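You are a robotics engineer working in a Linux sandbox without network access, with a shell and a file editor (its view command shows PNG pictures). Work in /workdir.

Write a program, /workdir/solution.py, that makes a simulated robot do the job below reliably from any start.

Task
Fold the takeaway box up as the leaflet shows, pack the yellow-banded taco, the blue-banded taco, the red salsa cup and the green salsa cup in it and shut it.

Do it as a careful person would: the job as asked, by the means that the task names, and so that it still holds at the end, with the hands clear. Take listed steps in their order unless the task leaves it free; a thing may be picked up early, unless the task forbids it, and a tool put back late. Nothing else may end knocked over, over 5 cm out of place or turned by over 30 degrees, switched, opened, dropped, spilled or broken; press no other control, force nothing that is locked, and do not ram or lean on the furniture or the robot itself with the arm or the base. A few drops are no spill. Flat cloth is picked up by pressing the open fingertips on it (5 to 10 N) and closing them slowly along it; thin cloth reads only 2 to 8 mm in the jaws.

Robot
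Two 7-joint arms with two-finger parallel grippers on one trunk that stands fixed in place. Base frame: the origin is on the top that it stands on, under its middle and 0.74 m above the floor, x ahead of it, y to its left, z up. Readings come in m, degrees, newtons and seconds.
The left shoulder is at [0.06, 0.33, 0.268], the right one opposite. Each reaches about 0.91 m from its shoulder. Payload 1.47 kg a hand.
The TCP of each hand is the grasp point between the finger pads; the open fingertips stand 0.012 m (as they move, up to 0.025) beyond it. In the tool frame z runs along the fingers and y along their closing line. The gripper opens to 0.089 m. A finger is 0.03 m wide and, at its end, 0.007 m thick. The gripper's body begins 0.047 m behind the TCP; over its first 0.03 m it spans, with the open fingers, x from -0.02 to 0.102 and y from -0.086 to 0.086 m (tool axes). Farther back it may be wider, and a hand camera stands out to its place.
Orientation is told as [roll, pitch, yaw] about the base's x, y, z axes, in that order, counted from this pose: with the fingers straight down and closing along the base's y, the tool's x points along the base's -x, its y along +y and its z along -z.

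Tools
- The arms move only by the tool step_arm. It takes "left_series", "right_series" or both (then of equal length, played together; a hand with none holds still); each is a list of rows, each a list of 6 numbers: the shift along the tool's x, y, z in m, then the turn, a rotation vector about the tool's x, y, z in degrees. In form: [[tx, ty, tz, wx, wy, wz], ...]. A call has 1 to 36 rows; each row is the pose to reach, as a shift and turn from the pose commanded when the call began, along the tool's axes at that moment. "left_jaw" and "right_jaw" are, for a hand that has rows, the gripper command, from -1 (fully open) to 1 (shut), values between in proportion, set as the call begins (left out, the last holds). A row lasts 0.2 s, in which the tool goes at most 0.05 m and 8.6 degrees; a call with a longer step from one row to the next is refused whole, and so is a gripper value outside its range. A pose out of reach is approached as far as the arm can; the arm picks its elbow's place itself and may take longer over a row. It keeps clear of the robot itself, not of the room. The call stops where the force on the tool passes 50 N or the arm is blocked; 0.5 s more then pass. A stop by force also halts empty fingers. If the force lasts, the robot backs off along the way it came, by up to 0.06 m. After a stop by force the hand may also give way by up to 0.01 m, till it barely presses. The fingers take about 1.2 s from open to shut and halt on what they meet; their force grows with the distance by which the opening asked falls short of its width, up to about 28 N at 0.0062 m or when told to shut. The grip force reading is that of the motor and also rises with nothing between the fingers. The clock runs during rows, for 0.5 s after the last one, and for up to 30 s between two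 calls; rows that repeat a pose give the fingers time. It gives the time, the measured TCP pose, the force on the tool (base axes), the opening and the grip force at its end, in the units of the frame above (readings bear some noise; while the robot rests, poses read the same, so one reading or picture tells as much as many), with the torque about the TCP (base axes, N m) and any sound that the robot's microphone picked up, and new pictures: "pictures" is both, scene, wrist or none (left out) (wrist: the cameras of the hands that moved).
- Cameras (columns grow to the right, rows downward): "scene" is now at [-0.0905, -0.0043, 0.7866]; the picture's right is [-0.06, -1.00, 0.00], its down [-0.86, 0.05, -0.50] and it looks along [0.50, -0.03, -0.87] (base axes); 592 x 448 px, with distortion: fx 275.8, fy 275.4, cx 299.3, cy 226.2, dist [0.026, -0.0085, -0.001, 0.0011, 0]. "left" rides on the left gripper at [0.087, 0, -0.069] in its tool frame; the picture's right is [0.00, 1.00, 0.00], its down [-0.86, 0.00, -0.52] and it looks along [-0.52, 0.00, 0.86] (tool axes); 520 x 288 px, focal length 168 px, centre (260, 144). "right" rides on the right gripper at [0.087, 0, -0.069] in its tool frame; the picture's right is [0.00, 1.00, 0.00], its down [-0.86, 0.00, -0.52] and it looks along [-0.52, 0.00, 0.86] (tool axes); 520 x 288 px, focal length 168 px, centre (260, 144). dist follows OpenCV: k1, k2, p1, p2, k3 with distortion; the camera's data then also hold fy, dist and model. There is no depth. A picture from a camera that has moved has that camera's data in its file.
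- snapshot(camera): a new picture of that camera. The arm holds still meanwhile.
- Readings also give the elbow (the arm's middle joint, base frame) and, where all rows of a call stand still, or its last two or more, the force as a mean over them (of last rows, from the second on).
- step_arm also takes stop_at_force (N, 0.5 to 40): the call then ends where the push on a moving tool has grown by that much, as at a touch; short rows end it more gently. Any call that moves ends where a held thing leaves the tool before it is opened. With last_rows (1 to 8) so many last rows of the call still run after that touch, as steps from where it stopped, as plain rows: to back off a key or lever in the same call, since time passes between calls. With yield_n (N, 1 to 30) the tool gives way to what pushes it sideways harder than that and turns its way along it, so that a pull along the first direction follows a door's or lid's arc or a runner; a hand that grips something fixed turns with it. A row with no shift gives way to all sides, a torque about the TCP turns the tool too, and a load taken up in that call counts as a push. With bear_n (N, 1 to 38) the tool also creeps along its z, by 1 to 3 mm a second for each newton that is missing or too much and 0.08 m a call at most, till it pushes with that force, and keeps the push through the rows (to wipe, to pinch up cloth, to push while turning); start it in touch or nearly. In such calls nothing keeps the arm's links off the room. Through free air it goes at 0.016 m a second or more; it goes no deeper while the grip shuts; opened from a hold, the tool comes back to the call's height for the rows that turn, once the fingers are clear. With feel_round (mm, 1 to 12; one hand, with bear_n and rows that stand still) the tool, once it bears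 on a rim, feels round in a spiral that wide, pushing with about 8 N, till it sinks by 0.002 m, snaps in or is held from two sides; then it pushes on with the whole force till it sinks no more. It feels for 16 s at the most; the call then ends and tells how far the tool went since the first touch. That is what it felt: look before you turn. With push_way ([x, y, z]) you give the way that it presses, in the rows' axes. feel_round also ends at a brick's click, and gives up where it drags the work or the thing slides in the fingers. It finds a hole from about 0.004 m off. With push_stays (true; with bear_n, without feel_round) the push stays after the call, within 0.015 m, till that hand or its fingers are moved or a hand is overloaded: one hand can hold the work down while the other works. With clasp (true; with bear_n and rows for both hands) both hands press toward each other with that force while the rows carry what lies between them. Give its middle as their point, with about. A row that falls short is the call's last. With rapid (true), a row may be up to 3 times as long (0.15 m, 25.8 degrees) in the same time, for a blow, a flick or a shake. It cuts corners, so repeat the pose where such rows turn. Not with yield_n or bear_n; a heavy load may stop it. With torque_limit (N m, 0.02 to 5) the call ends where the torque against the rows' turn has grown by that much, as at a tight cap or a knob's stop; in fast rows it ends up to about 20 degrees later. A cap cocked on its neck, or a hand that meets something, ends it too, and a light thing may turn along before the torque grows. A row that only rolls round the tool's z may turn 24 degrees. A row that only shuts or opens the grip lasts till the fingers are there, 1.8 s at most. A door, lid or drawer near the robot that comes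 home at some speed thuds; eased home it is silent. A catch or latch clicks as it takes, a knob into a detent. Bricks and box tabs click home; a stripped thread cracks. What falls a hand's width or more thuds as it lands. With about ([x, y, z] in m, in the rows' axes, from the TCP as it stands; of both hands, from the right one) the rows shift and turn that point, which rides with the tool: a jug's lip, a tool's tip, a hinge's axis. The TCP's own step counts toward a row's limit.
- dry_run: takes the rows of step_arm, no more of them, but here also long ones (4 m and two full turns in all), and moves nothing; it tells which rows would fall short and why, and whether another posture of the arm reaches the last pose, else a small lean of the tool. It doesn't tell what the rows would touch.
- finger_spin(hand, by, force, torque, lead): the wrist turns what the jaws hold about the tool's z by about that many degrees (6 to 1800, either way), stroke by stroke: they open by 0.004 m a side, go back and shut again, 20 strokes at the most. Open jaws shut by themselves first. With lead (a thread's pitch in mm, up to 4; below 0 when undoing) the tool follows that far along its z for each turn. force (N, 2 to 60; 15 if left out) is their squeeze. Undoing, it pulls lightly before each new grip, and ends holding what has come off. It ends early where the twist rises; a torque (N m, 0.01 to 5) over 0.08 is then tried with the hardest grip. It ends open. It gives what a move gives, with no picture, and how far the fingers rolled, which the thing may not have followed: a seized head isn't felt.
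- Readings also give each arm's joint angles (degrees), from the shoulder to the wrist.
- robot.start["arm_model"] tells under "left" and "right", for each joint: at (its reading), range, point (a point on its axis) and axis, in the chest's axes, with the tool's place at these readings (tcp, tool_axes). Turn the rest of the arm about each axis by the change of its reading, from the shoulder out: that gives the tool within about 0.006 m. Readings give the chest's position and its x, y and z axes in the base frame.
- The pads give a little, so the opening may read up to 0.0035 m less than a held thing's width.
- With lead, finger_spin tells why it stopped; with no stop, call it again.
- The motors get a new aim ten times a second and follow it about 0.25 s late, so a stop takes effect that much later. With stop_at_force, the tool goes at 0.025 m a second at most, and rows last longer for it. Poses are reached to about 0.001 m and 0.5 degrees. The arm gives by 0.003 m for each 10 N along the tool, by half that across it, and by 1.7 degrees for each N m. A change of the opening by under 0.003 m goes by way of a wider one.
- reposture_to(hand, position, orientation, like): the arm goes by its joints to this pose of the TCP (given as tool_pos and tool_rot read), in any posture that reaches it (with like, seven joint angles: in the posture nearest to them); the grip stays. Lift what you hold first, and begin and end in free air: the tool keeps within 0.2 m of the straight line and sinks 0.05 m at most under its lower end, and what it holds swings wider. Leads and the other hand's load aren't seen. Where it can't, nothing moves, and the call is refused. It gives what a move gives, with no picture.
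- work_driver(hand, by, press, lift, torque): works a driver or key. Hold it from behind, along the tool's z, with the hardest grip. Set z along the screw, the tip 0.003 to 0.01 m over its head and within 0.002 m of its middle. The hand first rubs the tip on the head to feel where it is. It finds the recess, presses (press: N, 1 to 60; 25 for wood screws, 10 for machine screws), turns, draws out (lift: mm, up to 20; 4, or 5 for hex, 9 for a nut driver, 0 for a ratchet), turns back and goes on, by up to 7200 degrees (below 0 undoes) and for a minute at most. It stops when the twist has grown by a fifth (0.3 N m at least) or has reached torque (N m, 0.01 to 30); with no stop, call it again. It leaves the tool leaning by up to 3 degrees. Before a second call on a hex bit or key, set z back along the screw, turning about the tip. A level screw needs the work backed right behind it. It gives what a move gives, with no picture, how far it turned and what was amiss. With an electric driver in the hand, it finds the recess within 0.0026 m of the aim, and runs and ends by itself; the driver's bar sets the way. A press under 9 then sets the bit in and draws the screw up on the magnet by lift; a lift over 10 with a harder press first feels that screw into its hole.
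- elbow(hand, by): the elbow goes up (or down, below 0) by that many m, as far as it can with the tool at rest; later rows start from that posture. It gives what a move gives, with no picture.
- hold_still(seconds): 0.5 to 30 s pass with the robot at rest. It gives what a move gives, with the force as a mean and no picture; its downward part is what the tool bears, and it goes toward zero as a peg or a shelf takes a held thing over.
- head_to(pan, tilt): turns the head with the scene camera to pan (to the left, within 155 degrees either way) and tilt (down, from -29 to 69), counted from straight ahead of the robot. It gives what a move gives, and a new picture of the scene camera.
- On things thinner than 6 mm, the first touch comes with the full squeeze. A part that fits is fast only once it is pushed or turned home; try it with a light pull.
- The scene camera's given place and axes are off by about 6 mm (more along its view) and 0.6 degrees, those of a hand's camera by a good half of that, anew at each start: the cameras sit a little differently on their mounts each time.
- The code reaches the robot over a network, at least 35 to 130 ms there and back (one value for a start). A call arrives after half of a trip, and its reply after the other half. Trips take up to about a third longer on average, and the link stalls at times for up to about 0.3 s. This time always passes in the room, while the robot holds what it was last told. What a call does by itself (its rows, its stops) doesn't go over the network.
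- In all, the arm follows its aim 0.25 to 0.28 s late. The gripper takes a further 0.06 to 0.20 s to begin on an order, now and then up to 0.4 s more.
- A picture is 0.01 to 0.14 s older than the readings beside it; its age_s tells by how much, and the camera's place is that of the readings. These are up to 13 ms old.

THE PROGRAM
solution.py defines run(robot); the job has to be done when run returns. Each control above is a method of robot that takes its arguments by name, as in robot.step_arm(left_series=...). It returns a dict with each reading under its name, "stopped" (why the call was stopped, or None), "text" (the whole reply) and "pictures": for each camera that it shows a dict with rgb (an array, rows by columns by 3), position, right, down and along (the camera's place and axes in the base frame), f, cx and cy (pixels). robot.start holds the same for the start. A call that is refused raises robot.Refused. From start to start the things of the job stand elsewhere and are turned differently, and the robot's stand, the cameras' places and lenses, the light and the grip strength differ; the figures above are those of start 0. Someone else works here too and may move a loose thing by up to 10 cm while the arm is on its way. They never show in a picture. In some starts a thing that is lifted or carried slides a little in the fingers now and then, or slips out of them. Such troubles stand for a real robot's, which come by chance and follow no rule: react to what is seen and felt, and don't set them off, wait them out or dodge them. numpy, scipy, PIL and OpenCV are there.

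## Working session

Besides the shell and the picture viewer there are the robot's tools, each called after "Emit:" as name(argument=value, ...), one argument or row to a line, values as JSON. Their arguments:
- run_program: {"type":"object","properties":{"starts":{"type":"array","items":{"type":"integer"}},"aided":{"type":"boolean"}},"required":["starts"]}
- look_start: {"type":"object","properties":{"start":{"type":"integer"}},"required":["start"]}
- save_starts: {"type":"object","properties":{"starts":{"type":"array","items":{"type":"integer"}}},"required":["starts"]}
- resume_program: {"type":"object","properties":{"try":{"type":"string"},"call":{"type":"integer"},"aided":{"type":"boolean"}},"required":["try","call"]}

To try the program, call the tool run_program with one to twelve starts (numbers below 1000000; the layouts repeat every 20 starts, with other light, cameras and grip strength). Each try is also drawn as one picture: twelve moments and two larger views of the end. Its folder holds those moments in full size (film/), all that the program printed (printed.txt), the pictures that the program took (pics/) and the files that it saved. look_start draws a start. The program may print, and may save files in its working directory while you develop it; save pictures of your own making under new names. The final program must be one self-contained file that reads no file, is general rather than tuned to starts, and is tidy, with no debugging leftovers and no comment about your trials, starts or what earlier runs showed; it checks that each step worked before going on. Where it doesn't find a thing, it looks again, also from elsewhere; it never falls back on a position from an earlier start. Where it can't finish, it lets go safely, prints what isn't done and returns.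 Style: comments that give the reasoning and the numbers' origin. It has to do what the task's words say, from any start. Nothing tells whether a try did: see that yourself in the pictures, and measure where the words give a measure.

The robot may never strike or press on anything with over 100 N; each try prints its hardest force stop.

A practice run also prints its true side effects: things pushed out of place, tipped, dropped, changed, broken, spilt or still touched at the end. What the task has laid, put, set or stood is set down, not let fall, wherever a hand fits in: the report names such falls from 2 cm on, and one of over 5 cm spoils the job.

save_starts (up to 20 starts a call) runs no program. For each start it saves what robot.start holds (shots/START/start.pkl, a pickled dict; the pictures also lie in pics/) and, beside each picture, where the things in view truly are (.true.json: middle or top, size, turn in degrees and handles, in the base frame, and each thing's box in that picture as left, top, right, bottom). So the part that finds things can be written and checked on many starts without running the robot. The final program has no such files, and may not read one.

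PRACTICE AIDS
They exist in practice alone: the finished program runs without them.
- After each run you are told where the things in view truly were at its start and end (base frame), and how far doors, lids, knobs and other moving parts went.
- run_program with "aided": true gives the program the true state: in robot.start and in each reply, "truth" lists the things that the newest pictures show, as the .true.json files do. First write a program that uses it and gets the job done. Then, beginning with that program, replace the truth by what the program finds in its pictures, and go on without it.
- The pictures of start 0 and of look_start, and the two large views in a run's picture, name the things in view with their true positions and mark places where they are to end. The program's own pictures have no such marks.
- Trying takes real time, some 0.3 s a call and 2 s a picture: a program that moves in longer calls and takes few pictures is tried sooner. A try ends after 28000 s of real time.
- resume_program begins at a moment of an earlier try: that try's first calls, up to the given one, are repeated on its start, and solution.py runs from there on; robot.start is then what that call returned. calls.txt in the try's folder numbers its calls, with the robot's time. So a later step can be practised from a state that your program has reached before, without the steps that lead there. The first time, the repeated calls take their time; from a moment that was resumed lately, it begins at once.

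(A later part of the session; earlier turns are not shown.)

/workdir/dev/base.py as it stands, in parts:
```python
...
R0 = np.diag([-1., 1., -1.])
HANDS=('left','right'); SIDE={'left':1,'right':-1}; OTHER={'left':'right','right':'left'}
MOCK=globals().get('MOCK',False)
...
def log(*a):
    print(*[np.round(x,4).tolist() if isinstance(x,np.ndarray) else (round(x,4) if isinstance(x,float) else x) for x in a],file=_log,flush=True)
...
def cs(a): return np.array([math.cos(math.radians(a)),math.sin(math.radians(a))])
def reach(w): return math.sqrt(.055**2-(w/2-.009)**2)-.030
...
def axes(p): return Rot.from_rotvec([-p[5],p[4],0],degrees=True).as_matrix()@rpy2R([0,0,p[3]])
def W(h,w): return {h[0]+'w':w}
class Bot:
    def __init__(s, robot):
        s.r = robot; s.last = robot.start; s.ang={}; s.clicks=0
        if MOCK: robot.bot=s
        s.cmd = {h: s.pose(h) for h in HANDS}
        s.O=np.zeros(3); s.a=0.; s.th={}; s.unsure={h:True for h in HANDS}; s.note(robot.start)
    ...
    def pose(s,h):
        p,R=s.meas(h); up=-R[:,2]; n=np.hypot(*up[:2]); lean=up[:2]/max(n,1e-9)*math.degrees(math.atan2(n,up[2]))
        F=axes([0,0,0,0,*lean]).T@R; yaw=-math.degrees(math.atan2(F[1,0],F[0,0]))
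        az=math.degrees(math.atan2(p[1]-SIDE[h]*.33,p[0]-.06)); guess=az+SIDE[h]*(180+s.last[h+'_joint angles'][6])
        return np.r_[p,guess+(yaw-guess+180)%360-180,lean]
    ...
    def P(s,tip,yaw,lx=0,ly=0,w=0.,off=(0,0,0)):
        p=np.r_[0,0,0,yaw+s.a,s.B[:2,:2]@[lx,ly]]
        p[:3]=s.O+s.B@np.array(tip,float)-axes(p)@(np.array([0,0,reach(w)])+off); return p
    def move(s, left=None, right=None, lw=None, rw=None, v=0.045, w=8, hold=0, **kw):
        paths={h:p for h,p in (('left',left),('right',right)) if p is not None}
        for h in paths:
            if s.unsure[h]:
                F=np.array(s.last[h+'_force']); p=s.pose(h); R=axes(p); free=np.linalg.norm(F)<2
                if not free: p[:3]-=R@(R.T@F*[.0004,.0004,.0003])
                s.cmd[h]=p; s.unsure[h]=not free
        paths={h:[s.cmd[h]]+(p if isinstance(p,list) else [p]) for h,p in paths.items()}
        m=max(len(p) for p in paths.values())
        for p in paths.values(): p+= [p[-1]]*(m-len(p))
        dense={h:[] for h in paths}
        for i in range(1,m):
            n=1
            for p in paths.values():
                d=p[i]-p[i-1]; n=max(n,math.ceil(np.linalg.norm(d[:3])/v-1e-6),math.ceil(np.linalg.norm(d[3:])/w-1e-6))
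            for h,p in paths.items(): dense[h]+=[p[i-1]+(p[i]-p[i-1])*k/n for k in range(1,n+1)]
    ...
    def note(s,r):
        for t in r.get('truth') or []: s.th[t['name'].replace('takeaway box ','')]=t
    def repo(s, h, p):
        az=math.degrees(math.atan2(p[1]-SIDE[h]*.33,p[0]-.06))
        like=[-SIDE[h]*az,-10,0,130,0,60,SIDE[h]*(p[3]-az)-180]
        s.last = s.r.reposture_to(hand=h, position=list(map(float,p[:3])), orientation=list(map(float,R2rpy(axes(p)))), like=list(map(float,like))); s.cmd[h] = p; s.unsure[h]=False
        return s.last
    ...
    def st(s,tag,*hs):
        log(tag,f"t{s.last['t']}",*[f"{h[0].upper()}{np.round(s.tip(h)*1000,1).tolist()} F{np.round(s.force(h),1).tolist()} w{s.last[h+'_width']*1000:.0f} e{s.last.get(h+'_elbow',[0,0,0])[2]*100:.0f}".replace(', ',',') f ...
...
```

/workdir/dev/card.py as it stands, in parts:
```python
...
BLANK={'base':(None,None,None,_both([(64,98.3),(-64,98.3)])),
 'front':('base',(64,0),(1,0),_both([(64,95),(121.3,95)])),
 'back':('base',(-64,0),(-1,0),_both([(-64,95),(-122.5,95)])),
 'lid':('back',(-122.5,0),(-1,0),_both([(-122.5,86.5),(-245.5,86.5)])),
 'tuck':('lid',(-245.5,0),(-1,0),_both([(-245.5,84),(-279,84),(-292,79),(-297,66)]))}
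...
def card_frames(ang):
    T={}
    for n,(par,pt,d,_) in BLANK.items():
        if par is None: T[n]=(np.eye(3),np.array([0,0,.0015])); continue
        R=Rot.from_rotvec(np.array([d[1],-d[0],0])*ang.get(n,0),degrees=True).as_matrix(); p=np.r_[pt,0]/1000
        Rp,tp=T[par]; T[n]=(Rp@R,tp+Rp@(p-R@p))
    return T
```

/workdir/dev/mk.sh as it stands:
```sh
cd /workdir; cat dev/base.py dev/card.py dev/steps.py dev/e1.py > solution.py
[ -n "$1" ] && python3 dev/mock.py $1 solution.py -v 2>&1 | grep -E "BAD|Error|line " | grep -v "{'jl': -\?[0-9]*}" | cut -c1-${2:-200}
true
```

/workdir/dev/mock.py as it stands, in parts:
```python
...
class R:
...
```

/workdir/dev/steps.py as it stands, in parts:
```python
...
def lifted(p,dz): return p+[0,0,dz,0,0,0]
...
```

```bash
cd /workdir; f=$(ls -d runs/* | tail -1)/log.txt; head -3 $f | cut -c1-700; tail -n +2 $f | sed -E 's/ \(1 is at the shoulder\)//g; s/ would fall short//g; s/degrees/d/g; s/another posture of the arm/OTHERPOSTURE/g; s/the last pose/it/g' | cut -c1-250
```

```text
['stopped', 'text', 'right hand would fall short', 'truth', 'pictures'] [-0.9135, 0.4067, 0.0] [0.0, 0.0, -1.0]
10 r 156 0 right hand would fall short: row 1, 2 (row 1: the arm would meet the robot's body; short by 0.051 m and 27.0 degrees; no clear posture reaches the last pose from here; it does with the tool turned by [-27.0, 12.0, 0.0] degrees about the base axes)
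10 r 156 20 right hand would fall short: row 2 (row 2: the arm would meet the robot's body; short by 0.026 m and 0.0 degrees; no clear posture reaches the last pose from here; it does with the tool turned by [-13.0, 6.0, -5.0] degrees about the base axes)
10 r 156 0 right hand: row 1, 2 (row 1: the arm would meet the robot's body; short by 0.051 m and 27.0 d; no clear posture reaches it from here; it does with the tool turned by [-27.0, 12.0, 0.0] d about the base axes)
10 r 156 20 right hand: row 2 (row 2: the arm would meet the robot's body; short by 0.026 m and 0.0 d; no clear posture reaches it from here; it does with the tool turned by [-13.0, 6.0, -5.0] d about the base axes)
10 r 336 0 right hand: row 1, 2 (row 1: the arm would meet the robot's body; short by 0.07 m and 16.0 d; no clear posture reaches it from here; it does with the tool turned by [-28.0, -11.0, 0.0] d about the base axes)
10 r 336 20 right hand: row 1, 2 (row 1: the arm would meet the robot's body; short by 0.054 m and 13.0 d; no clear posture reaches it from here; it does with the tool turned by [-27.0, -11.0, 7.0] d about the base axes)
10 l 156 0 left hand: row 1, 2 (row 1: the arm would meet the other arm; short by 0.067 m and 22.0 d; no clear posture reaches it from here)
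10 l 156 20 left hand: row 1, 2 (row 1: the arm would meet the other arm; short by 0.083 m and 27.0 d; no clear posture reaches it from here)
10 l 336 0 left hand: row 1, 2 (row 1: the arm would meet the other arm; short by 0.089 m and 1.0 d; no clear posture reaches it from here)
10 l 336 20 left hand: row 1, 2 (row 1: the arm would meet the other arm; short by 0.092 m and 4.0 d; no clear posture reaches it from here)
8 r 147 0 right hand: row 2 (row 2: joint 2, 4 at its end; short by 0.021 m and 0.0 d; OTHERPOSTURE reaches it)
8 r 147 20 every row is in reach
8 r 327 0 right hand: row 2 (row 2: joint 4, 7 at its end; short by 0.02 m and 0.0 d; OTHERPOSTURE reaches it)
8 r 327 20 right hand: row 2 (row 2: joint 2, 4 at its end; short by 0.111 m and 0.0 d; OTHERPOSTURE reaches it)
8 l 147 0 left hand: row 1, 2 (row 1: the arm would meet the robot's body; short by 0.06 m and 22.0 d; OTHERPOSTURE reaches it)
8 l 147 20 left hand: row 1, 2 (row 1: the arm would meet the robot's body; short by 0.092 m and 33.0 d; OTHERPOSTURE reaches it)
8 l 327 0 left hand: row 1, 2 (row 1: the arm would meet the other arm; short by 0.029 m and 0.0 d; OTHERPOSTURE reaches it)
8 l 327 20 left hand: row 1, 2 (row 1: the arm would meet the other arm; short by 0.036 m and 2.0 d; OTHERPOSTURE reaches it)
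9 r 151 0 right hand: row 2 (row 2: joint 2, 4 at its end; short by 0.06 m and 0.0 d; OTHERPOSTURE reaches it)
9 r 151 20 every row is in reach
9 r 331 0 right hand: row 2 (row 2: joint 2, 4 at its end; short by 0.061 m and 0.0 d; OTHERPOSTURE reaches it)
9 r 331 20 right hand: row 2 (row 2: the arm would meet the robot's body; short by 0.103 m and 0.0 d; OTHERPOSTURE reaches it)
9 l 151 0 left hand: row 1, 2 (row 1: the arm would meet the other arm; short by 0.033 m and 12.0 d; no clear posture reaches it from here; it does with the tool turned by [-13.0, 7.0, 0.0] d about the base axes)
9 l 151 20 left hand: row 1, 2 (row 1: the arm would meet the other arm; short by 0.043 m and 16.0 d; OTHERPOSTURE reaches it)
9 l 331 0 left hand: row 1, 2 (row 1: the arm would meet the other arm; short by 0.041 m and 0.0 d; no clear posture reaches it from here; it does with the tool turned by [-7.0, -13.0, 0.0] d about the base axes)
9 l 331 20 left hand: row 1, 2 (row 1: the arm would meet the other arm; short by 0.065 m and 3.0 d; no clear posture reaches it from here; it does with the tool turned by [-14.0, -4.0, 4.0] d about the base axes)
5 r 110 0 every row is in reach
5 r 110 20 right hand: row 2 (row 2: the arm would meet the robot's body; short by 0.031 m and 0.0 d; no clear posture reaches it from here; it does with the tool turned by [-5.0, 13.0, -5.0] d about the base axes)
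5 r 290 0 right hand: row 2 (row 2: joint 4, 7 at its end; short by 0.045 m and 0.0 d; OTHERPOSTURE reaches it)
5 r 290 20 right hand: row 1, 2 (row 1: joint 2, 4 at its end; short by 0.013 m and 6.0 d; no clear posture reaches it from here; it does with the tool turned by [-14.0, -5.0, 0.0] d about the base axes)
5 l 110 0 left hand: row 2 (row 2: the arm would meet the robot's body; short by 0.009 m and 0.0 d; OTHERPOSTURE reaches it)
5 l 110 20 left hand: row 2 (row 2: the arm would meet the robot's body; short by 0.099 m and 0.0 d; no clear posture reaches it from here; it does with the tool turned by [-5.0, 13.0, -5.0] d about the base axes)
5 l 290 0 every row is in reach
5 l 290 20 left hand: row 1, 2 (row 1: the arm would meet the other arm; short by 0.008 m and 1.0 d; no clear posture reaches it from here; it does with the tool turned by [-14.0, -5.0, 0.0] d about the base axes)
7 r 58 0 right hand: row 2 (row 2: joint 2, 4 at its end; short by 0.066 m and 0.0 d; OTHERPOSTURE reaches it)
7 r 58 20 every row is in reach
7 r 238 0 right hand: row 1, 2 (row 1: the arm would meet the robot's body; short by 0.054 m and 39.0 d; no clear posture reaches it from here; it does with the tool turned by [-16.0, -25.0, 0.0] d about the base axes)
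7 r 238 20 right hand: row 1, 2 (row 1: the arm would meet the robot's body; short by 0.074 m and 53.0 d; no clear posture reaches it from here; it does with the tool turned by [-29.0, -6.0, -7.0] d about the base axes)
7 l 58 0 left hand: row 1, 2 (row 1: the arm would meet the other arm; short by 0.026 m and 5.0 d; no clear posture reaches it from here; it does with the tool turned by [8.0, 13.0, 0.0] d about the base axes)
7 l 58 20 every row is in reach
7 l 238 0 left hand: row 1, 2 (row 1: the arm would meet the other arm; short by 0.073 m and 13.0 d; no clear posture reaches it from here; it does with the tool turned by [-15.0, -3.0, 0.0] d about the base axes)
7 l 238 20 left hand: row 1, 2 (row 1: the arm would meet the other arm; short by 0.073 m and 14.0 d; no clear posture reaches it from here; it does with the tool turned by [-29.0, -6.0, -7.0] d about the base axes)
0 r 5 0 right hand: row 2 (row 2: joint 2, 4 at its end; short by 0.068 m and 0.0 d; OTHERPOSTURE reaches it)
0 r 5 20 every row is in reach
0 r 185 0 right hand: row 2 (row 2: joint 2, 4 at its end; short by 0.068 m and 0.0 d; OTHERPOSTURE reaches it)
0 r 185 20 right hand: row 2 (row 2: joint 2, 4 at its end; short by 0.061 m and 0.0 d; OTHERPOSTURE reaches it)
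0 l 5 0 left hand: row 1, 2 (row 1: the arm would meet the other arm; short by 0.015 m and 1.0 d; no clear posture reaches it from here; it does with the tool turned by [-15.0, -1.0, 0.0] d about the base axes)
0 l 5 20 left hand: row 1 (row 1: the arm would meet the other arm; short by 0.03 m and 3.0 d; OTHERPOSTURE reaches it)
0 l 185 0 left hand: row 1, 2 (row 1: the arm would meet the other arm; short by 0.043 m and 13.0 d; no clear posture reaches it from here; it does with the tool turned by [-15.0, -1.0, 0.0] d about the base axes)
0 l 185 20 left hand: row 1, 2 (row 1: the arm would meet the other arm; short by 0.046 m and 14.0 d; no clear posture reaches it from here; it does with the tool turned by [-28.0, -2.0, -10.0] d about the base axes)
11 r 287 0 right hand: row 1, 2 (row 1: the arm would meet the robot's body; short by 0.204 m and 60.0 d; OTHERPOSTURE reaches it)
11 r 287 20 right hand: row 1, 2 (row 1: the arm would meet the robot's body; short by 0.169 m and 50.0 d; OTHERPOSTURE reaches it)
11 r 107 0 right hand: row 1, 2 (row 1: the arm would meet the robot's body; short by 0.198 m and 44.0 d; no clear posture reaches it from here; it does with the tool turned by [14.0, 4.0, 0.0] d about the base axes)
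11 r 107 20 right hand: row 1, 2 (row 1: the arm would meet the robot's body; short by 0.19 m and 45.0 d; no clear posture reaches it from here; it does with the tool turned by [26.0, -13.0, 7.0] d about the base axes)
```

```bash
cd /workdir; cat >> dev/steps.py <<'E'
def shoulder(h): return np.array([.06,.33*SIDE[h]])
def azimuth(h,p):
    d=p[:2]-shoulder(h); return math.degrees(math.atan2(d[1],d[0]))
def swing(h,p,q,bulge=.26):
    r=[np.linalg.norm(x[:2]-shoulder(h)) for x in (p,q)]; a=[azimuth(h,x) for x in (p,q)]; n=int(abs(a[1]-a[0])/12)+2; out=[]
    for f in np.linspace(0,1,n+1)[1:]:
        x=p+(q-p)*f; rr=r[0]+(r[1]-r[0])*f
        rr+=max(0,bulge-rr)*min(1,abs(a[1]-a[0])/60)*math.sin(math.pi*f)
        x[:2]=shoulder(h)+rr*cs(a[0]+(a[1]-a[0])*f); out.append(x)
    return out
def grasp_pose(h,xy,z,cam,beta,gamma,w):
    az=azimuth(h,np.array(xy)); mid=az+180*SIDE[h]; yaw=mid+(cam+180-mid+180)%360-180
    p=np.r_[0,0,0,yaw,beta*cs(cam)+gamma*cs(cam+90)]; p[:3]=np.r_[xy,z]-axes(p)[:,2]*reach(w); return p
def in_reach(b,h,path):
    p0=b.cmd[h]; Ra=axes(p0)
    rows=[list(Ra.T@(p-p0)[:3])+list(Rot.from_matrix(Ra.T@axes(p)).as_rotvec(degrees=True)) for p in path]
    if MOCK: return True
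    r=b.r.dry_run(**{h+'_series':rows}); ok='fall short' not in r['text']
    if not ok: log('  dry',r['text'][:130])
    return ok
def grasps(h,xy,cams,z,w):
    out=[]
    for cam in cams:
        for beta in (12,20,28):
            for gamma in ((0,-8,8,-15,15) if len(cams)==2 else (0,)):
                p=grasp_pose(h,xy,z+.02*math.sin(math.radians(abs(gamma))),cam,beta,gamma,w); up=-axes(p)[:,2]
                wrist=np.r_[xy,z]+.27*up; r=np.linalg.norm(wrist[:2]-shoulder(h)); post=np.linalg.norm(wrist[:2])
                roll=abs(p[3]-azimuth(h,wrist)-180*SIDE[h])
                cost=beta+2*abs(gamma)+1500*max(0,.245-r)+1500*max(0,.14-post)+.03*roll+max(0,roll-150)
                out.append((cost,cam,beta,gamma,p))
    return sorted(out,key=lambda o:o[0])
def fetch(b,h,name,x,y):
    s=SIDE[h]; go=lambda p,**kw:b.move(**{h:p},**kw); t=b.th[name]; taco='taco' in name
    xy=np.array(t['centre'][:2]); w=.039 if taco else .045; z=.009 if taco else .011
    cams=(t['yaw'],t['yaw']+180) if taco else range(0,360,20)
    for cost,cam,beta,gamma,p in grasps(h,xy,cams,z,w)[:8]:
        path=swing(h,b.cmd[h],lifted(p,.09))
        if in_reach(b,h,path+[p]): break
    log('grasp',name,cost,cam,beta,gamma)
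    go(path,**W(h,w+.026),hold=1,pictures='both'); b.st('hover',h)
    go(p,v=.03,hold=1); go(p,**W(h,0),hold=4); b.st('grip',h); log(b.last[h+'_grasp_force'])
    go(lifted(p,.042),v=.02,hold=3,laden=True,pictures='wrist'); b.st('lift',h); log(b.th[name]['centre'],b.th[name]['yaw'],b.th[name]['tilt'])
    dz=p[2]+axes(p)[2,2]*reach(w)+.003
    D=lambda yy,up:b.P([x,yy,dz+up],180*s,beta,gamma,w)
    go(swing(h,b.cmd[h],D(.17*s,.045))+[D(.15*s,.075),D(y,.075)],v=.03,hold=1,laden=True,pictures='both'); b.st('over',h)
    go(D(y,.001),v=.015,hold=1,laden=True); b.st('down',h)
    go(D(y,.001),**W(h,w+.007),hold=3); b.st('open',h)
    go([D(y,.11),D(.15*s,.13)],v=.03,pictures='both'); b.st('out',h); log([(n,b.th[n]['centre'],b.th[n]['yaw'],b.th[n]['tilt']) for n in b.th if 'taco' in n or 'cup' in n])
def push_tacos(b,h):
    s=SIDE[h]; go=lambda p,**kw:b.move(**{h:p},**kw)
    Q=lambda y,z:b.P([-.004,y,z],180*s,12,0)
    go([Q(.15*s,.13),Q(.05,.11)],**W(h,0)); go(Q(.05,.012),v=.03); go(Q(.0085,.012),v=.008,hold=1); b.st('push',h)
    go([Q(.02,.012),Q(.02,.11),Q(.15*s,.13)],v=.03,pictures='both'); b.st('out',h); log([(n,b.th[n]['centre'],b.th[n]['yaw'],b.th[n]['tilt']) for n in b.th if 'taco' in n or 'cup' in n])
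E
cat > dev/e1.py <<'E'
def run(robot):
    try: run2(robot)
    except AssertionError:
        import traceback; log(traceback.format_exc()[-300:])
def run2(robot):
    b=Bot(robot); b.O=np.array([.33,-.001,0]); b.a=0
    if MOCK: b.repo('left',b.P([0,.22,.15],180)); b.repo('right',b.P([.05,-.2,.15],-200))
    b.ang={'front':85,'back':85}
    for n in '+-': b.ang.update({k+n:90 for k in ('outer','top','inner','fear','bear')})
    for n,c,a in (('yellow-banded taco',[.269,-.341],116),('blue-banded taco',[.076,-.187],151),('red salsa cup',[.239,.415],0),('green salsa cup',[.327,.348],0)): b.th[n]=dict(centre=c,yaw=a,tilt=0)
    b.move(right=b.cmd['right'])
    fetch(b,'right','yellow-banded taco',-.004,-.045)
    fetch(b,'right','blue-banded taco',-.004,.010)
    push_tacos(b,'right')
    fetch(b,'left','red salsa cup',-.029,.042)
    fetch(b,'left','green salsa cup',.021,.042)
E
sh dev/mk.sh 9 150
```

```text
12 t=29 fetch:348 BAD {'post': -14, 'body:rtuck': 2} ('r', [0.066, -0.182, 0.12], [94, -46, 22, 171, -3, 73, -43])
16 t=41 fetch:353 BAD {'post': -13, 'jl': 7, 'body:rwing-': 1, 'body:rlid': 1} ('r', [0.337, 0.009, 0.108], [44, 19, -3, 113, 20, 71, 31])
```

```bash
cd /workdir; cat > dev/plan.py <<'E'
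from scipy.spatial import cKDTree
def _fill(outline,step=8.):
    o=np.array(outline,np.float32); g=np.stack(np.meshgrid(*[np.arange(o[:,i].min(),o[:,i].max(),step) for i in (0,1)]),-1).reshape(-1,2)
    rim=[np.linspace(a,c,int(np.linalg.norm(a-c)/step)+2) for a,c in zip(o,np.roll(o,1,0))]
    g=np.vstack([g[[cv2.pointPolygonTest(o,(float(x),float(y)),False)>0 for x,y in g]]]+rim)
    return np.c_[g,np.zeros(len(g))]/1000
DOTS={n:_fill(v[3]) for n,v in BLANK.items()}
def all_axes(P):
    lean=Rot.from_rotvec(np.c_[-P[:,5],P[:,4],0*P[:,0]],degrees=True)
    return (lean*Rot.from_rotvec(np.outer(P[:,3],[0,0,1]),degrees=True)).as_matrix()@R0
def hand_balls(w):
    t=reach(w); o=[]
    for s in (1,-1): o+=[(0,s*(w/2+.003),t-.012,.015),(0,s*(w/2+.006),t-.04,.016),(0,s*(w/2+.025),-.055,.02),(0,s*.028,-.065,.03)]
    o+=[(0,0,-.11,.05),(-.035,0,-.10,.028),(.092,0,-.086,.026),(.055,0,-.11,.02),(0,0,-.18,.04),(0,0,-.25,.055)]
    return np.array(o)
def balls(h,P,w,load=()):
    B=np.vstack([hand_balls(w)]+list(load)); C=P[:,None,:3]+np.einsum('nij,mj->nmi',all_axes(P),B[:,:3])
    wrist=C[:,13]; root=np.c_[np.tile(shoulder(h),(len(P),1)),np.maximum(wrist[:,2],.27)+.05]
    d=root-wrist; arm=wrist[:,None]+d[:,None]/np.linalg.norm(d,axis=1)[:,None,None]*np.array([.07,.14])[:,None]
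    return np.concatenate([C,arm],1),np.r_[B[:,3],.055,.05]
def to_rod(C,a,c):
    a=np.array(a,float); d=np.array(c)-a; t=np.clip((C-a)@d/(d@d),0,1); return np.linalg.norm(C-a-t[...,None]*d,axis=-1)
class Room:
    def __init__(s,b,h,w,load=(),skip=None):
        T=card_frames(b.ang); s.h,s.w,s.load=h,w,load; k=OTHER[h]
        s.card=cKDTree(np.vstack([p@T[n][0].T+T[n][1] for n,p in DOTS.items()])@b.B.T+b.O)
        C,r=balls(k,b.cmd[k][None],b.last[k+'_width']); things=[np.c_[C[0],r]]
        for n,f in b.food.items():
            if n!=skip: things+=[np.r_[f[:2]+d*cs(f[2]),.013,.024] for d in ((-.032,0,.032) if 'taco' in n else (0,))]
        s.things=np.vstack(things)
    def gaps(s,P):
        C,r=balls(s.h,P,s.w,s.load); wrist=C[:,13]
        d=np.minimum(s.card.query(C,distance_upper_bound=.1)[0],(np.linalg.norm(C[:,:,None]-s.things[:,:3],axis=-1)-s.things[:,3]).min(-1))
        d=np.minimum(d,np.minimum(to_rod(C,(0,0,0),(-.03,0,.8))-.03,to_rod(C,(.045,0,0),(.045,0,.08))-.03))
        d=np.minimum(d,C[...,2]+.01)
        for k in HANDS: d[:,:-2]=np.minimum(d[:,:-2],to_rod(C[:,:-2],(*shoulder(k),0),(*shoulder(k),.3))-.072)
        v=wrist-np.r_[shoulder(s.h),.268]; far=np.linalg.norm(v,axis=1)
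        roll=np.abs(P[:,3]-np.degrees(np.arctan2(v[:,1],v[:,0]))-180*SIDE[s.h])
        return np.minimum.reduce([(d-r).min(1),far-.215,.66-far,(175-roll)*.002])
def turn_lean(P,sign):
    P=np.array(P,float); a=np.radians(P[...,3])*sign; x,y=P[...,4].copy(),P[...,5].copy()
    P[...,4],P[...,5]=np.cos(a)*x-np.sin(a)*y,np.sin(a)*x+np.cos(a)*y; return P
def route(room,p,q,laden=False,margin=.022):
    ends=turn_lean([p,q],-1); f=np.linspace(0,1,11)[1:,None]; scale=np.array([1,1,1,.001,.002,.002])
    def paths(V):
        K=np.concatenate([np.broadcast_to(ends[0],(len(V),1,6)),V,np.broadcast_to(ends[1],(len(V),1,6))],1)
        return K,turn_lean((K[:,:-1,None]+np.diff(K,axis=1)[:,:,None]*f).reshape(len(V),-1,6),1)
    def cost(V):
        K,P=paths(V); g=room.gaps(P.reshape(-1,6)).reshape(len(V),-1); legs=np.linalg.norm(np.diff(K,axis=1)*scale,axis=2)
        along=np.repeat(legs,len(f),1)/len(f)+.003
        return (along*(1+(np.maximum(0,margin-g)/.004)**2+laden*15*P[...,2])).sum(1),g
    best=ends[0]+(ends[1]-ends[0])*np.array([[1],[2]])/3; c,g=cost(best[None]); low,gap=c[0],g[0]
    if gap.min()<margin:
        rng=np.random.default_rng(0); mean=best; spread=np.tile([.08,.08,.06,45,*[12*(not laden)]*2],(2,1))
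        for i in range(16):
            V=mean+spread*rng.standard_normal((80,2,6)); c,g=cost(V); top=np.argsort(c)[:10]
            mean=V[top].mean(0); spread=.5*spread+.5*V[top].std(0)
            if c[top[0]]<low: best,low,gap=V[top[0]],c[top[0]],g[top[0]]
    K,P=paths(best[None]); n=[max(1,int(abs(d)/15)+1) for d in np.diff(K[0,:,3])]
    return list(turn_lean(np.vstack([np.linspace(K[0,i],K[0,i+1],m+1)[1:] for i,m in enumerate(n)]),1)),gap.min()
def travel(b,h,q,w=None,load=(),skip=None,**kw):
    b.settle(h); path,gap=route(Room(b,h,max(w or 0,b.last[h+'_width']),load,skip),b.cmd[h],q,len(load)>0)
    if gap<.01: log('tight route',h,gap)
    return b.move(**{h:path},**({} if w is None else W(h,w)),laden=len(load)>0,**kw)
E
python3 - <<'E'
s=open('/workdir/dev/base.py').read()
old=s[s.index("        for h in paths:\n            if s.unsure[h]:"):s.index("        paths={h:[s.cmd[h]]")]
s=s.replace(old,"        for h in paths: s.settle(h)\n")
s=s.replace("    def move(s, left=None","""    def settle(s,h):
        if s.unsure[h]:
            F=np.array(s.last[h+'_force']); p=s.pose(h); R=axes(p); free=np.linalg.norm(F)<2
            if not free: p[:3]-=R@(R.T@F*[.0004,.0004,.0003])
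            s.cmd[h]=p; s.unsure[h]=not free
    def move(s, left=None""").replace("s.clicks=0\n","s.clicks=0; s.food={}\n")
s=s.replace("""        for t in r.get('truth') or []: s.th[t['name'].replace('takeaway box ','')]=t""","""        for t in r.get('truth') or []:
            s.th[t['name'].replace('takeaway box ','')]=t
            if t['name'].endswith(('taco','cup')) and not MOCK: s.food[t['name']]=np.r_[t['centre'][:2],t['yaw']]""")
open('/workdir/dev/base.py','w').write(s)
s=open('/workdir/dev/steps.py').read()
s=s[:s.index("def swing(")]+s[s.index("def grasp_pose"):s.index("def grasps")]+'''def grasps(b,h,name,z,w):
    f=b.food[name]; taco='taco' in name; out=[]
    for cam in (f[2],f[2]+180) if taco else range(0,360,15):
        for beta in (12,20,28):
            for gamma in ((0,-8,8,-15,15) if taco else (0,)):
                out.append((cam,beta,gamma,grasp_pose(h,f[:2],z+.02*math.sin(math.radians(abs(gamma))),cam,beta,gamma,w)))
    room=Room(b,h,w+.024,skip=name); P=np.array([o[3] for o in out]); room.floor=-.1
    gap=np.minimum(room.gaps(P),room.gaps(P+[0,0,.09,0,0,0]))
    cost=[beta+2*abs(gamma)+2000*max(0,.03-g)+.05*abs(p[3]-180*SIDE[h]) for (cam,beta,gamma,p),g in zip(out,gap)]
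    return [(cost[i],*out[i]) for i in np.argsort(cost)]
def fetch(b,h,name,x,y):
    s=SIDE[h]; go=lambda p,**kw:b.move(**{h:p},**kw); taco='taco' in name
    w=.039 if taco else .045; z=.009 if taco else .011
    for cost,cam,beta,gamma,p in grasps(b,h,name,z,w)[:8]:
        path,gap=route(Room(b,h,w+.024),b.cmd[h],lifted(p,.09))
        if in_reach(b,h,path+[p]): break
    log('grasp',name,cost,cam,beta,gamma,gap)
    go(path,**W(h,w+.024),hold=1,pictures='both'); b.st('hover',h)
    go(p,v=.03,hold=1); go(p,**W(h,0),hold=4); b.st('grip',h); log(b.last[h+'_grasp_force'])
    go(lifted(p,.035),v=.02,hold=3,laden=True,pictures='wrist'); b.st('lift',h); log(b.th[name]['centre'],b.th[name]['yaw'],b.th[name]['tilt'])
    dz=p[2]+axes(p)[2,2]*reach(w)+.003; c=axes(p).T@(np.r_[b.food[name][:2]*0+(p[:3]+axes(p)[:,2]*reach(w))[:2],.014]-p[:3])
    load=[np.r_[c+d*axes(p).T@np.r_[cs(cam),0],.02] for d in ((-.035,0,.035) if taco else (0,))]
    D=lambda yy,up:b.P([x,yy,dz+up],180*s,beta,gamma,w)
    travel(b,h,D(y,.08),load=load,skip=name,v=.03,hold=1,pictures='both'); b.st('over',h)
    go(D(y,.001),v=.015,hold=1,laden=True); b.st('down',h)
    go(D(y,.001),**W(h,w+.007),hold=3); b.st('open',h)
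    go([D(y,.11)],v=.03,pictures='both'); b.st('out',h); show_food(b)
    if MOCK: b.food[name]=np.r_[b.O[:2]+[x,y],0]
def show_food(b): log([(n[:3],np.round(b.B.T@(b.th[n]['centre']-b.O)*1000).tolist(),b.th[n]['yaw'],b.th[n]['tilt']) for n in b.food])
def push_tacos(b,h):
    s=SIDE[h]; go=lambda p,**kw:b.move(**{h:p},**kw)
    Q=lambda y,z:b.P([-.004,y,z],180*s,12,0)
    go(Q(.05,.11),**W(h,0)); go(Q(.05,.012),v=.03); go(Q(.0085,.012),v=.008,hold=1); b.st('push',h)
    go([Q(.02,.012),Q(.02,.11)],v=.03,pictures='both'); b.st('out',h); show_food(b)
def rest_pose(b,h): return b.P([.04,.24*SIDE[h],.13],180*SIDE[h],10,10*SIDE[h])
'''
open('/workdir/dev/steps.py','w').write(s)
s=open('/workdir/dev/plan.py').read()
s=s.replace("d=np.minimum(d,C[...,2]+.01)","d=np.minimum(d,C[...,2]-s.floor)").replace("s.h,s.w,s.load=h,w,load;","s.h,s.w,s.load,s.floor=h,w,load,-.01;")
open('/workdir/dev/plan.py','w').write(s)
s=open('/workdir/dev/e1.py').read()
s=s.replace("b.th[n]=dict(centre=c,yaw=a,tilt=0)","b.th[n]=dict(centre=np.r_[c,0],yaw=a,tilt=0); b.food[n]=np.r_[c,a]").replace("    push_tacos(b,'right')\n","    push_tacos(b,'right'); travel(b,'right',rest_pose(b,'right'))\n")
open('/workdir/dev/e1.py','w').write(s)
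E
sed -i 's#dev/card.py dev/steps.py#dev/card.py dev/plan.py dev/steps.py#' dev/mk.sh; time sh dev/mk.sh 9 150; grep -E "grasp|tight" /tmp/mock/log.txt
```

```text
16 t=39 travel:214 BAD {'post': 9, 'jl': 6} ('r', [0.337, 0.009, 0.113], [38, 18, 4, 113, 18, 71, 33])
grasp yellow-banded taco 20.6682 296.0 12 0 0.0466
grasp blue-banded taco 70.4562 151.0 28 0 0.0215
grasp red salsa cup 12.0 0 12 0 0.0548
grasp green salsa cup 12.0 0 12 0 0.0227
real	0m15.724s
user	0m14.112s
sys	0m1.731s
```

```bash
cd /workdir; ls; wc -l dev/*.py; cat dev/mk.sh; cat dev/e1.py
```

```text
dev
pics
runs
shots
solution.py
start0
  128 dev/base.py
   22 dev/card.py
   16 dev/e1.py
   97 dev/mock.py
   11 dev/mont.py
   64 dev/plan.py
   15 dev/rect.py
  209 dev/steps.py
  120 dev/steps_old.py
  682 total
cd /workdir; cat dev/base.py dev/card.py dev/plan.py dev/steps.py dev/e1.py > solution.py
[ -n "$1" ] && python3 dev/mock.py $1 solution.py -v 2>&1 | grep -E "BAD|Error|line " | grep -v "{'jl': -\?[0-9]*}" | cut -c1-${2:-200}
true
def run(robot):
    try: run2(robot)
    except AssertionError:
        import traceback; log(traceback.format_exc()[-300:])
def run2(robot):
    b=Bot(robot); b.O=np.array([.33,-.001,0]); b.a=0
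    if MOCK: b.repo('left',b.P([0,.22,.15],180)); b.repo('right',b.P([.05,-.2,.15],-200))
    b.ang={'front':85,'back':85}
    for n in '+-': b.ang.update({k+n:90 for k in ('outer','top','inner','fear','bear')})
    for n,c,a in (('yellow-banded taco',[.269,-.341],116),('blue-banded taco',[.076,-.187],151),('red salsa cup',[.239,.415],0),('green salsa cup',[.327,.348],0)): b.th[n]=dict(centre=np.r_[c,0],yaw=a,tilt=0); b.food[n]=np.r_[c,a]
    b.move(right=b.cmd['right'])
    fetch(b,'right','yellow-banded taco',-.004,-.045)
    fetch(b,'right','blue-banded taco',-.004,.010)
    push_tacos(b,'right'); travel(b,'right',rest_pose(b,'right'))
    fetch(b,'left','red salsa cup',-.029,.042)
    fetch(b,'left','green salsa cup',.021,.042)
```

```bash
cd /workdir; cat dev/base.py dev/card.py
```

```text
import numpy as np, cv2, math, pickle, json, re
from scipy.spatial.transform import Rotation as Rot
R0 = np.diag([-1., 1., -1.])
HANDS=('left','right'); SIDE={'left':1,'right':-1}; OTHER={'left':'right','right':'left'}
MOCK=globals().get('MOCK',False)
_log=open('log.txt','w')
def log(*a):
    print(*[np.round(x,4).tolist() if isinstance(x,np.ndarray) else (round(x,4) if isinstance(x,float) else x) for x in a],file=_log,flush=True)
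def rpy2R(r): return Rot.from_euler('xyz', r, degrees=True).as_matrix() @ R0
def R2rpy(R): return Rot.from_matrix(R @ R0).as_euler('xyz', degrees=True)
def rot(ax,deg): return Rot.from_euler(ax,deg,degrees=True).as_matrix()
def unit(v):
    v = np.asarray(v, float); return v / np.linalg.norm(v)
def cs(a): return np.array([math.cos(math.radians(a)),math.sin(math.radians(a))])
def reach(w): return math.sqrt(.055**2-(w/2-.009)**2)-.030
def jaw_of(w): return float(np.clip(1-2*w/.089,-1,1))
def axes(p): return Rot.from_rotvec([-p[5],p[4],0],degrees=True).as_matrix()@rpy2R([0,0,p[3]])
def W(h,w): return {h[0]+'w':w}
class Bot:
    def __init__(s, robot):
        s.r = robot; s.last = robot.start; s.ang={}; s.clicks=0; s.food={}
        if MOCK: robot.bot=s
        s.cmd = {h: s.pose(h) for h in HANDS}
        s.O=np.zeros(3); s.a=0.; s.th={}; s.unsure={h:True for h in HANDS}; s.note(robot.start)
    B=property(lambda s:rot('z',s.a))
    def meas(s, h): return np.array(s.last[h + '_tool_pos']), rpy2R(s.last[h + '_tool_rot'])
    def pose(s,h):
        p,R=s.meas(h); up=-R[:,2]; n=np.hypot(*up[:2]); lean=up[:2]/max(n,1e-9)*math.degrees(math.atan2(n,up[2]))
        F=axes([0,0,0,0,*lean]).T@R; yaw=-math.degrees(math.atan2(F[1,0],F[0,0]))
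        az=math.degrees(math.atan2(p[1]-SIDE[h]*.33,p[0]-.06)); guess=az+SIDE[h]*(180+s.last[h+'_joint angles'][6])
        return np.r_[p,guess+(yaw-guess+180)%360-180,lean]
    def force(s,h): return s.B.T@np.array(s.last.get(h+'_mean force',s.last[h+'_force']))
    def tip(s,h):
        p,R=s.meas(h); return s.B.T@(p+R[:,2]*reach(s.last[h+'_width'])-s.O)
    def P(s,tip,yaw,lx=0,ly=0,w=0.,off=(0,0,0)):
        p=np.r_[0,0,0,yaw+s.a,s.B[:2,:2]@[lx,ly]]
        p[:3]=s.O+s.B@np.array(tip,float)-axes(p)@(np.array([0,0,reach(w)])+off); return p
    def settle(s,h):
        if s.unsure[h]:
            F=np.array(s.last[h+'_force']); p=s.pose(h); R=axes(p); free=np.linalg.norm(F)<2
            if not free: p[:3]-=R@(R.T@F*[.0004,.0004,.0003])
            s.cmd[h]=p; s.unsure[h]=not free
    def move(s, left=None, right=None, lw=None, rw=None, v=0.045, w=8, hold=0, **kw):
        paths={h:p for h,p in (('left',left),('right',right)) if p is not None}
        for h in paths: s.settle(h)
        paths={h:[s.cmd[h]]+(p if isinstance(p,list) else [p]) for h,p in paths.items()}
        m=max(len(p) for p in paths.values())
        for p in paths.values(): p+= [p[-1]]*(m-len(p))
        dense={h:[] for h in paths}
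        for i in range(1,m):
            n=1
            for p in paths.values():
                d=p[i]-p[i-1]; n=max(n,math.ceil(np.linalg.norm(d[:3])/v-1e-6),math.ceil(np.linalg.norm(d[3:])/w-1e-6))
            for h,p in paths.items(): dense[h]+=[p[i-1]+(p[i]-p[i-1])*k/n for k in range(1,n+1)]
        for d in dense.values(): d+=[d[-1]]*hold
        N=len(next(iter(dense.values()))); pics=kw.pop('pictures',None); laden=kw.pop('laden',False)
        for i in range(0,N,36):
            a=dict(kw); before=dict(s.cmd)
            for h,d in dense.items():
                p0=s.cmd[h]; Ra=axes(p0)
                a[h+'_series']=[list(Ra.T@(p-p0)[:3])+list(Rot.from_matrix(Ra.T@axes(p)).as_rotvec(degrees=True)) for p in d[i:i+36]]
                ww=lw if h=='left' else rw
                if ww is not None: a[h+'_jaw']=jaw_of(ww)
            if pics and i+36>=N: a['pictures']=pics
            s.last=s.r.step_arm(**a); s.clicks+=s.last['text'].count('click')
            for h,d in dense.items(): s.cmd[h]=d[i:i+36][-1]
            extra=[l for l in s.last['text'].split('\n') if l and not l.startswith(('t:','left_','right_','chest','head','left joints','right joints','stops so far'))]
            if extra: log('   !!',extra)
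            cut=s.last['stopped'] or 'out of reach' in s.last['text']
            if cut or 'bear_n' in kw or 'yield_n' in kw:
                for h in (HANDS if s.last['stopped'] else dense): s.cmd[h]=s.pose(h); s.unsure[h]=True
            if cut and not laden and 'left the tool' in str(s.last['stopped']):
                row=i+int(re.search(r'row (\d+)',s.last['text']).group(1))-1
                for h in HANDS: s.unsure[h]=False
                return s.move(**{h:dense[h][min(row,N-1):] if h in dense else [before[h]] for h in HANDS},lw=lw,rw=rw,pictures=pics,**kw)
            if cut: break
        s.note(s.last)
        return s.last
    def note(s,r):
        for t in r.get('truth') or []:
            s.th[t['name'].replace('takeaway box ','')]=t
            if t['name'].endswith(('taco','cup')) and not MOCK: s.food[t['name']]=np.r_[t['centre'][:2],t['yaw']]
    def repo(s, h, p):
        az=math.degrees(math.atan2(p[1]-SIDE[h]*.33,p[0]-.06))
        like=[-SIDE[h]*az,-10,0,130,0,60,SIDE[h]*(p[3]-az)-180]
        s.last = s.r.reposture_to(hand=h, position=list(map(float,p[:3])), orientation=list(map(float,R2rpy(axes(p)))), like=list(map(float,like))); s.cmd[h] = p; s.unsure[h]=False
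        return s.last
    def frame(s):
        if MOCK and s.O.any(): return
        t=s.th['takeaway box']; s.O=np.array([t['centre'][0],t['centre'][1],0.]); a=t['yaw']-90
        pv=[np.array(s.th[n]['pivot']) for n in ('right outer wall','left outer wall') if n in s.th]
        if len(pv)==2:
            d=pv[0]-pv[1]; e=math.degrees(math.atan2(-d[0],d[1]))
            if abs(e-a)<.7: a=e
        s.a=a; log('frame',s.O,a)
    def angles(s,r=None):
        r=r or s.last
        def ab(n):
            n=n.split()[2:]; sd={'right':'+','left':'-'}.get(n[0],'')
            return ''.join(w[0] for w in n[bool(sd):]).upper()+sd
        o=[f"{ab(t['name'])}={t['now']:.0f}" for t in sorted(r.get('truth') or [],key=lambda t:t['name']) if 'now' in t and abs(t['now'])>.5]
        bx=[(*t['centre'],t['yaw'],t['tilt']) for t in r.get('truth') or [] if t['name']=='takeaway box']
        return ' '.join(o)+f' box={bx}'.replace(' ','')
    def st(s,tag,*hs):
        log(tag,f"t{s.last['t']}",*[f"{h[0].upper()}{np.round(s.tip(h)*1000,1).tolist()} F{np.round(s.force(h),1).tolist()} w{s.last[h+'_width']*1000:.0f} e{s.last.get(h+'_elbow',[0,0,0])[2]*100:.0f}".replace(', ',',') for h in hs], s.angles().replace('box',' box') if s.last.get('pictures') else '')
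class Kin:
    def __init__(s, start, h):
        m=start['arm_model'][h]; C=np.array(start['chest axes']).T; c=np.array(start['chest position'])
        s.at=np.radians(m['at']); s.lo,s.hi=np.radians(m['range']).T
        s.pt=np.array(m['point'])@C.T+c; s.ax=np.array([unit(C@a) for a in m['axis']])
        s.tcp=C@m['tcp']+c; s.Rt=Rot.from_matrix(C@np.array(m['tool_axes']).T).as_matrix()
    def fk(s,q):
        R=np.eye(3); t=np.zeros(3); pts=[]; axs=[]
        steps=Rot.from_rotvec(s.ax*(q-s.at)[:,None]).as_matrix()
        for p,a,S in zip(s.pt,s.ax,steps):
            pts.append(R@p+t); axs.append(R@a); t=t+R@(p-S@p); R=R@S
        return R@s.tcp+t,R@s.Rt,np.array(pts),np.array(axs)
    def track(s,q,pose,pull=None,n=60):
        q=q.copy()
        for i in range(n):
            p,R,pts,axs=s.fk(q)
            e=np.r_[pose[0]-p,.3*Rot.from_matrix(pose[1]@R.T).as_rotvec()]
            J=np.vstack([np.cross(axs,p-pts).T,.3*axs.T]); Ji=J.T@np.linalg.inv(J@J.T+1e-5*np.eye(6))
            d=Ji@e
            if pull is not None: d=d+.5*(np.eye(7)-Ji@J)@(pull-q)*np.array([1,1,1,1,1,1,1])
            m=np.abs(d).max(); q+=d*min(1,.2/max(m,1e-9))
            if m<1e-4: break
        return q
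def _both(half): return half+[(x,-y) for x,y in half[::-1]]
# name: (parent, point on crease, direction away from the parent, outline); all in mm on the flat blank
BLANK={'base':(None,None,None,_both([(64,98.3),(-64,98.3)])),
 'front':('base',(64,0),(1,0),_both([(64,95),(121.3,95)])),
 'back':('base',(-64,0),(-1,0),_both([(-64,95),(-122.5,95)])),
 'lid':('back',(-122.5,0),(-1,0),_both([(-122.5,86.5),(-245.5,86.5)])),
 'tuck':('lid',(-245.5,0),(-1,0),_both([(-245.5,84),(-279,84),(-292,79),(-297,66)]))}
for _s,_n in ((1,'+'),(-1,'-')):
    _m=lambda pts:[(x,y*_s) for x,y in pts]
    BLANK['outer'+_n]=('base',(0,98.3*_s),(0,_s),_m([(64,98.3),(64,156.3),(-64,156.3),(-64,98.3)]))
    BLANK['top'+_n]=('outer'+_n,(0,156.3*_s),(0,_s),_m([(61.5,156.3),(61.5,163.2),(-61.5,163.2),(-61.5,156.3)]))
    BLANK['inner'+_n]=('top'+_n,(0,163.2*_s),(0,_s),_m([(61.5,163.2),(58,218.5),(-58,218.5),(-61.5,163.2)]))
    BLANK['fear'+_n]=('front',(0,95*_s),(0,_s),_m([(67,95),(69,152),(104,152),(118,128),(121,95)]))
    BLANK['bear'+_n]=('back',(0,95*_s),(0,_s),_m([(-67,95),(-69,152),(-104,152),(-118,128),(-121,95)]))
    BLANK['wing'+_n]=('lid',(0,86.5*_s),(0,_s),_m([(-126,86.5),(-136,108),(-160,126),(-185,135),(-221,135),(-239,86.5)]))
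def card_frames(ang):
    T={}
    for n,(par,pt,d,_) in BLANK.items():
        if par is None: T[n]=(np.eye(3),np.array([0,0,.0015])); continue
        R=Rot.from_rotvec(np.array([d[1],-d[0],0])*ang.get(n,0),degrees=True).as_matrix(); p=np.r_[pt,0]/1000
        Rp,tp=T[par]; T[n]=(Rp@R,tp+Rp@(p-R@p))
    return T
```

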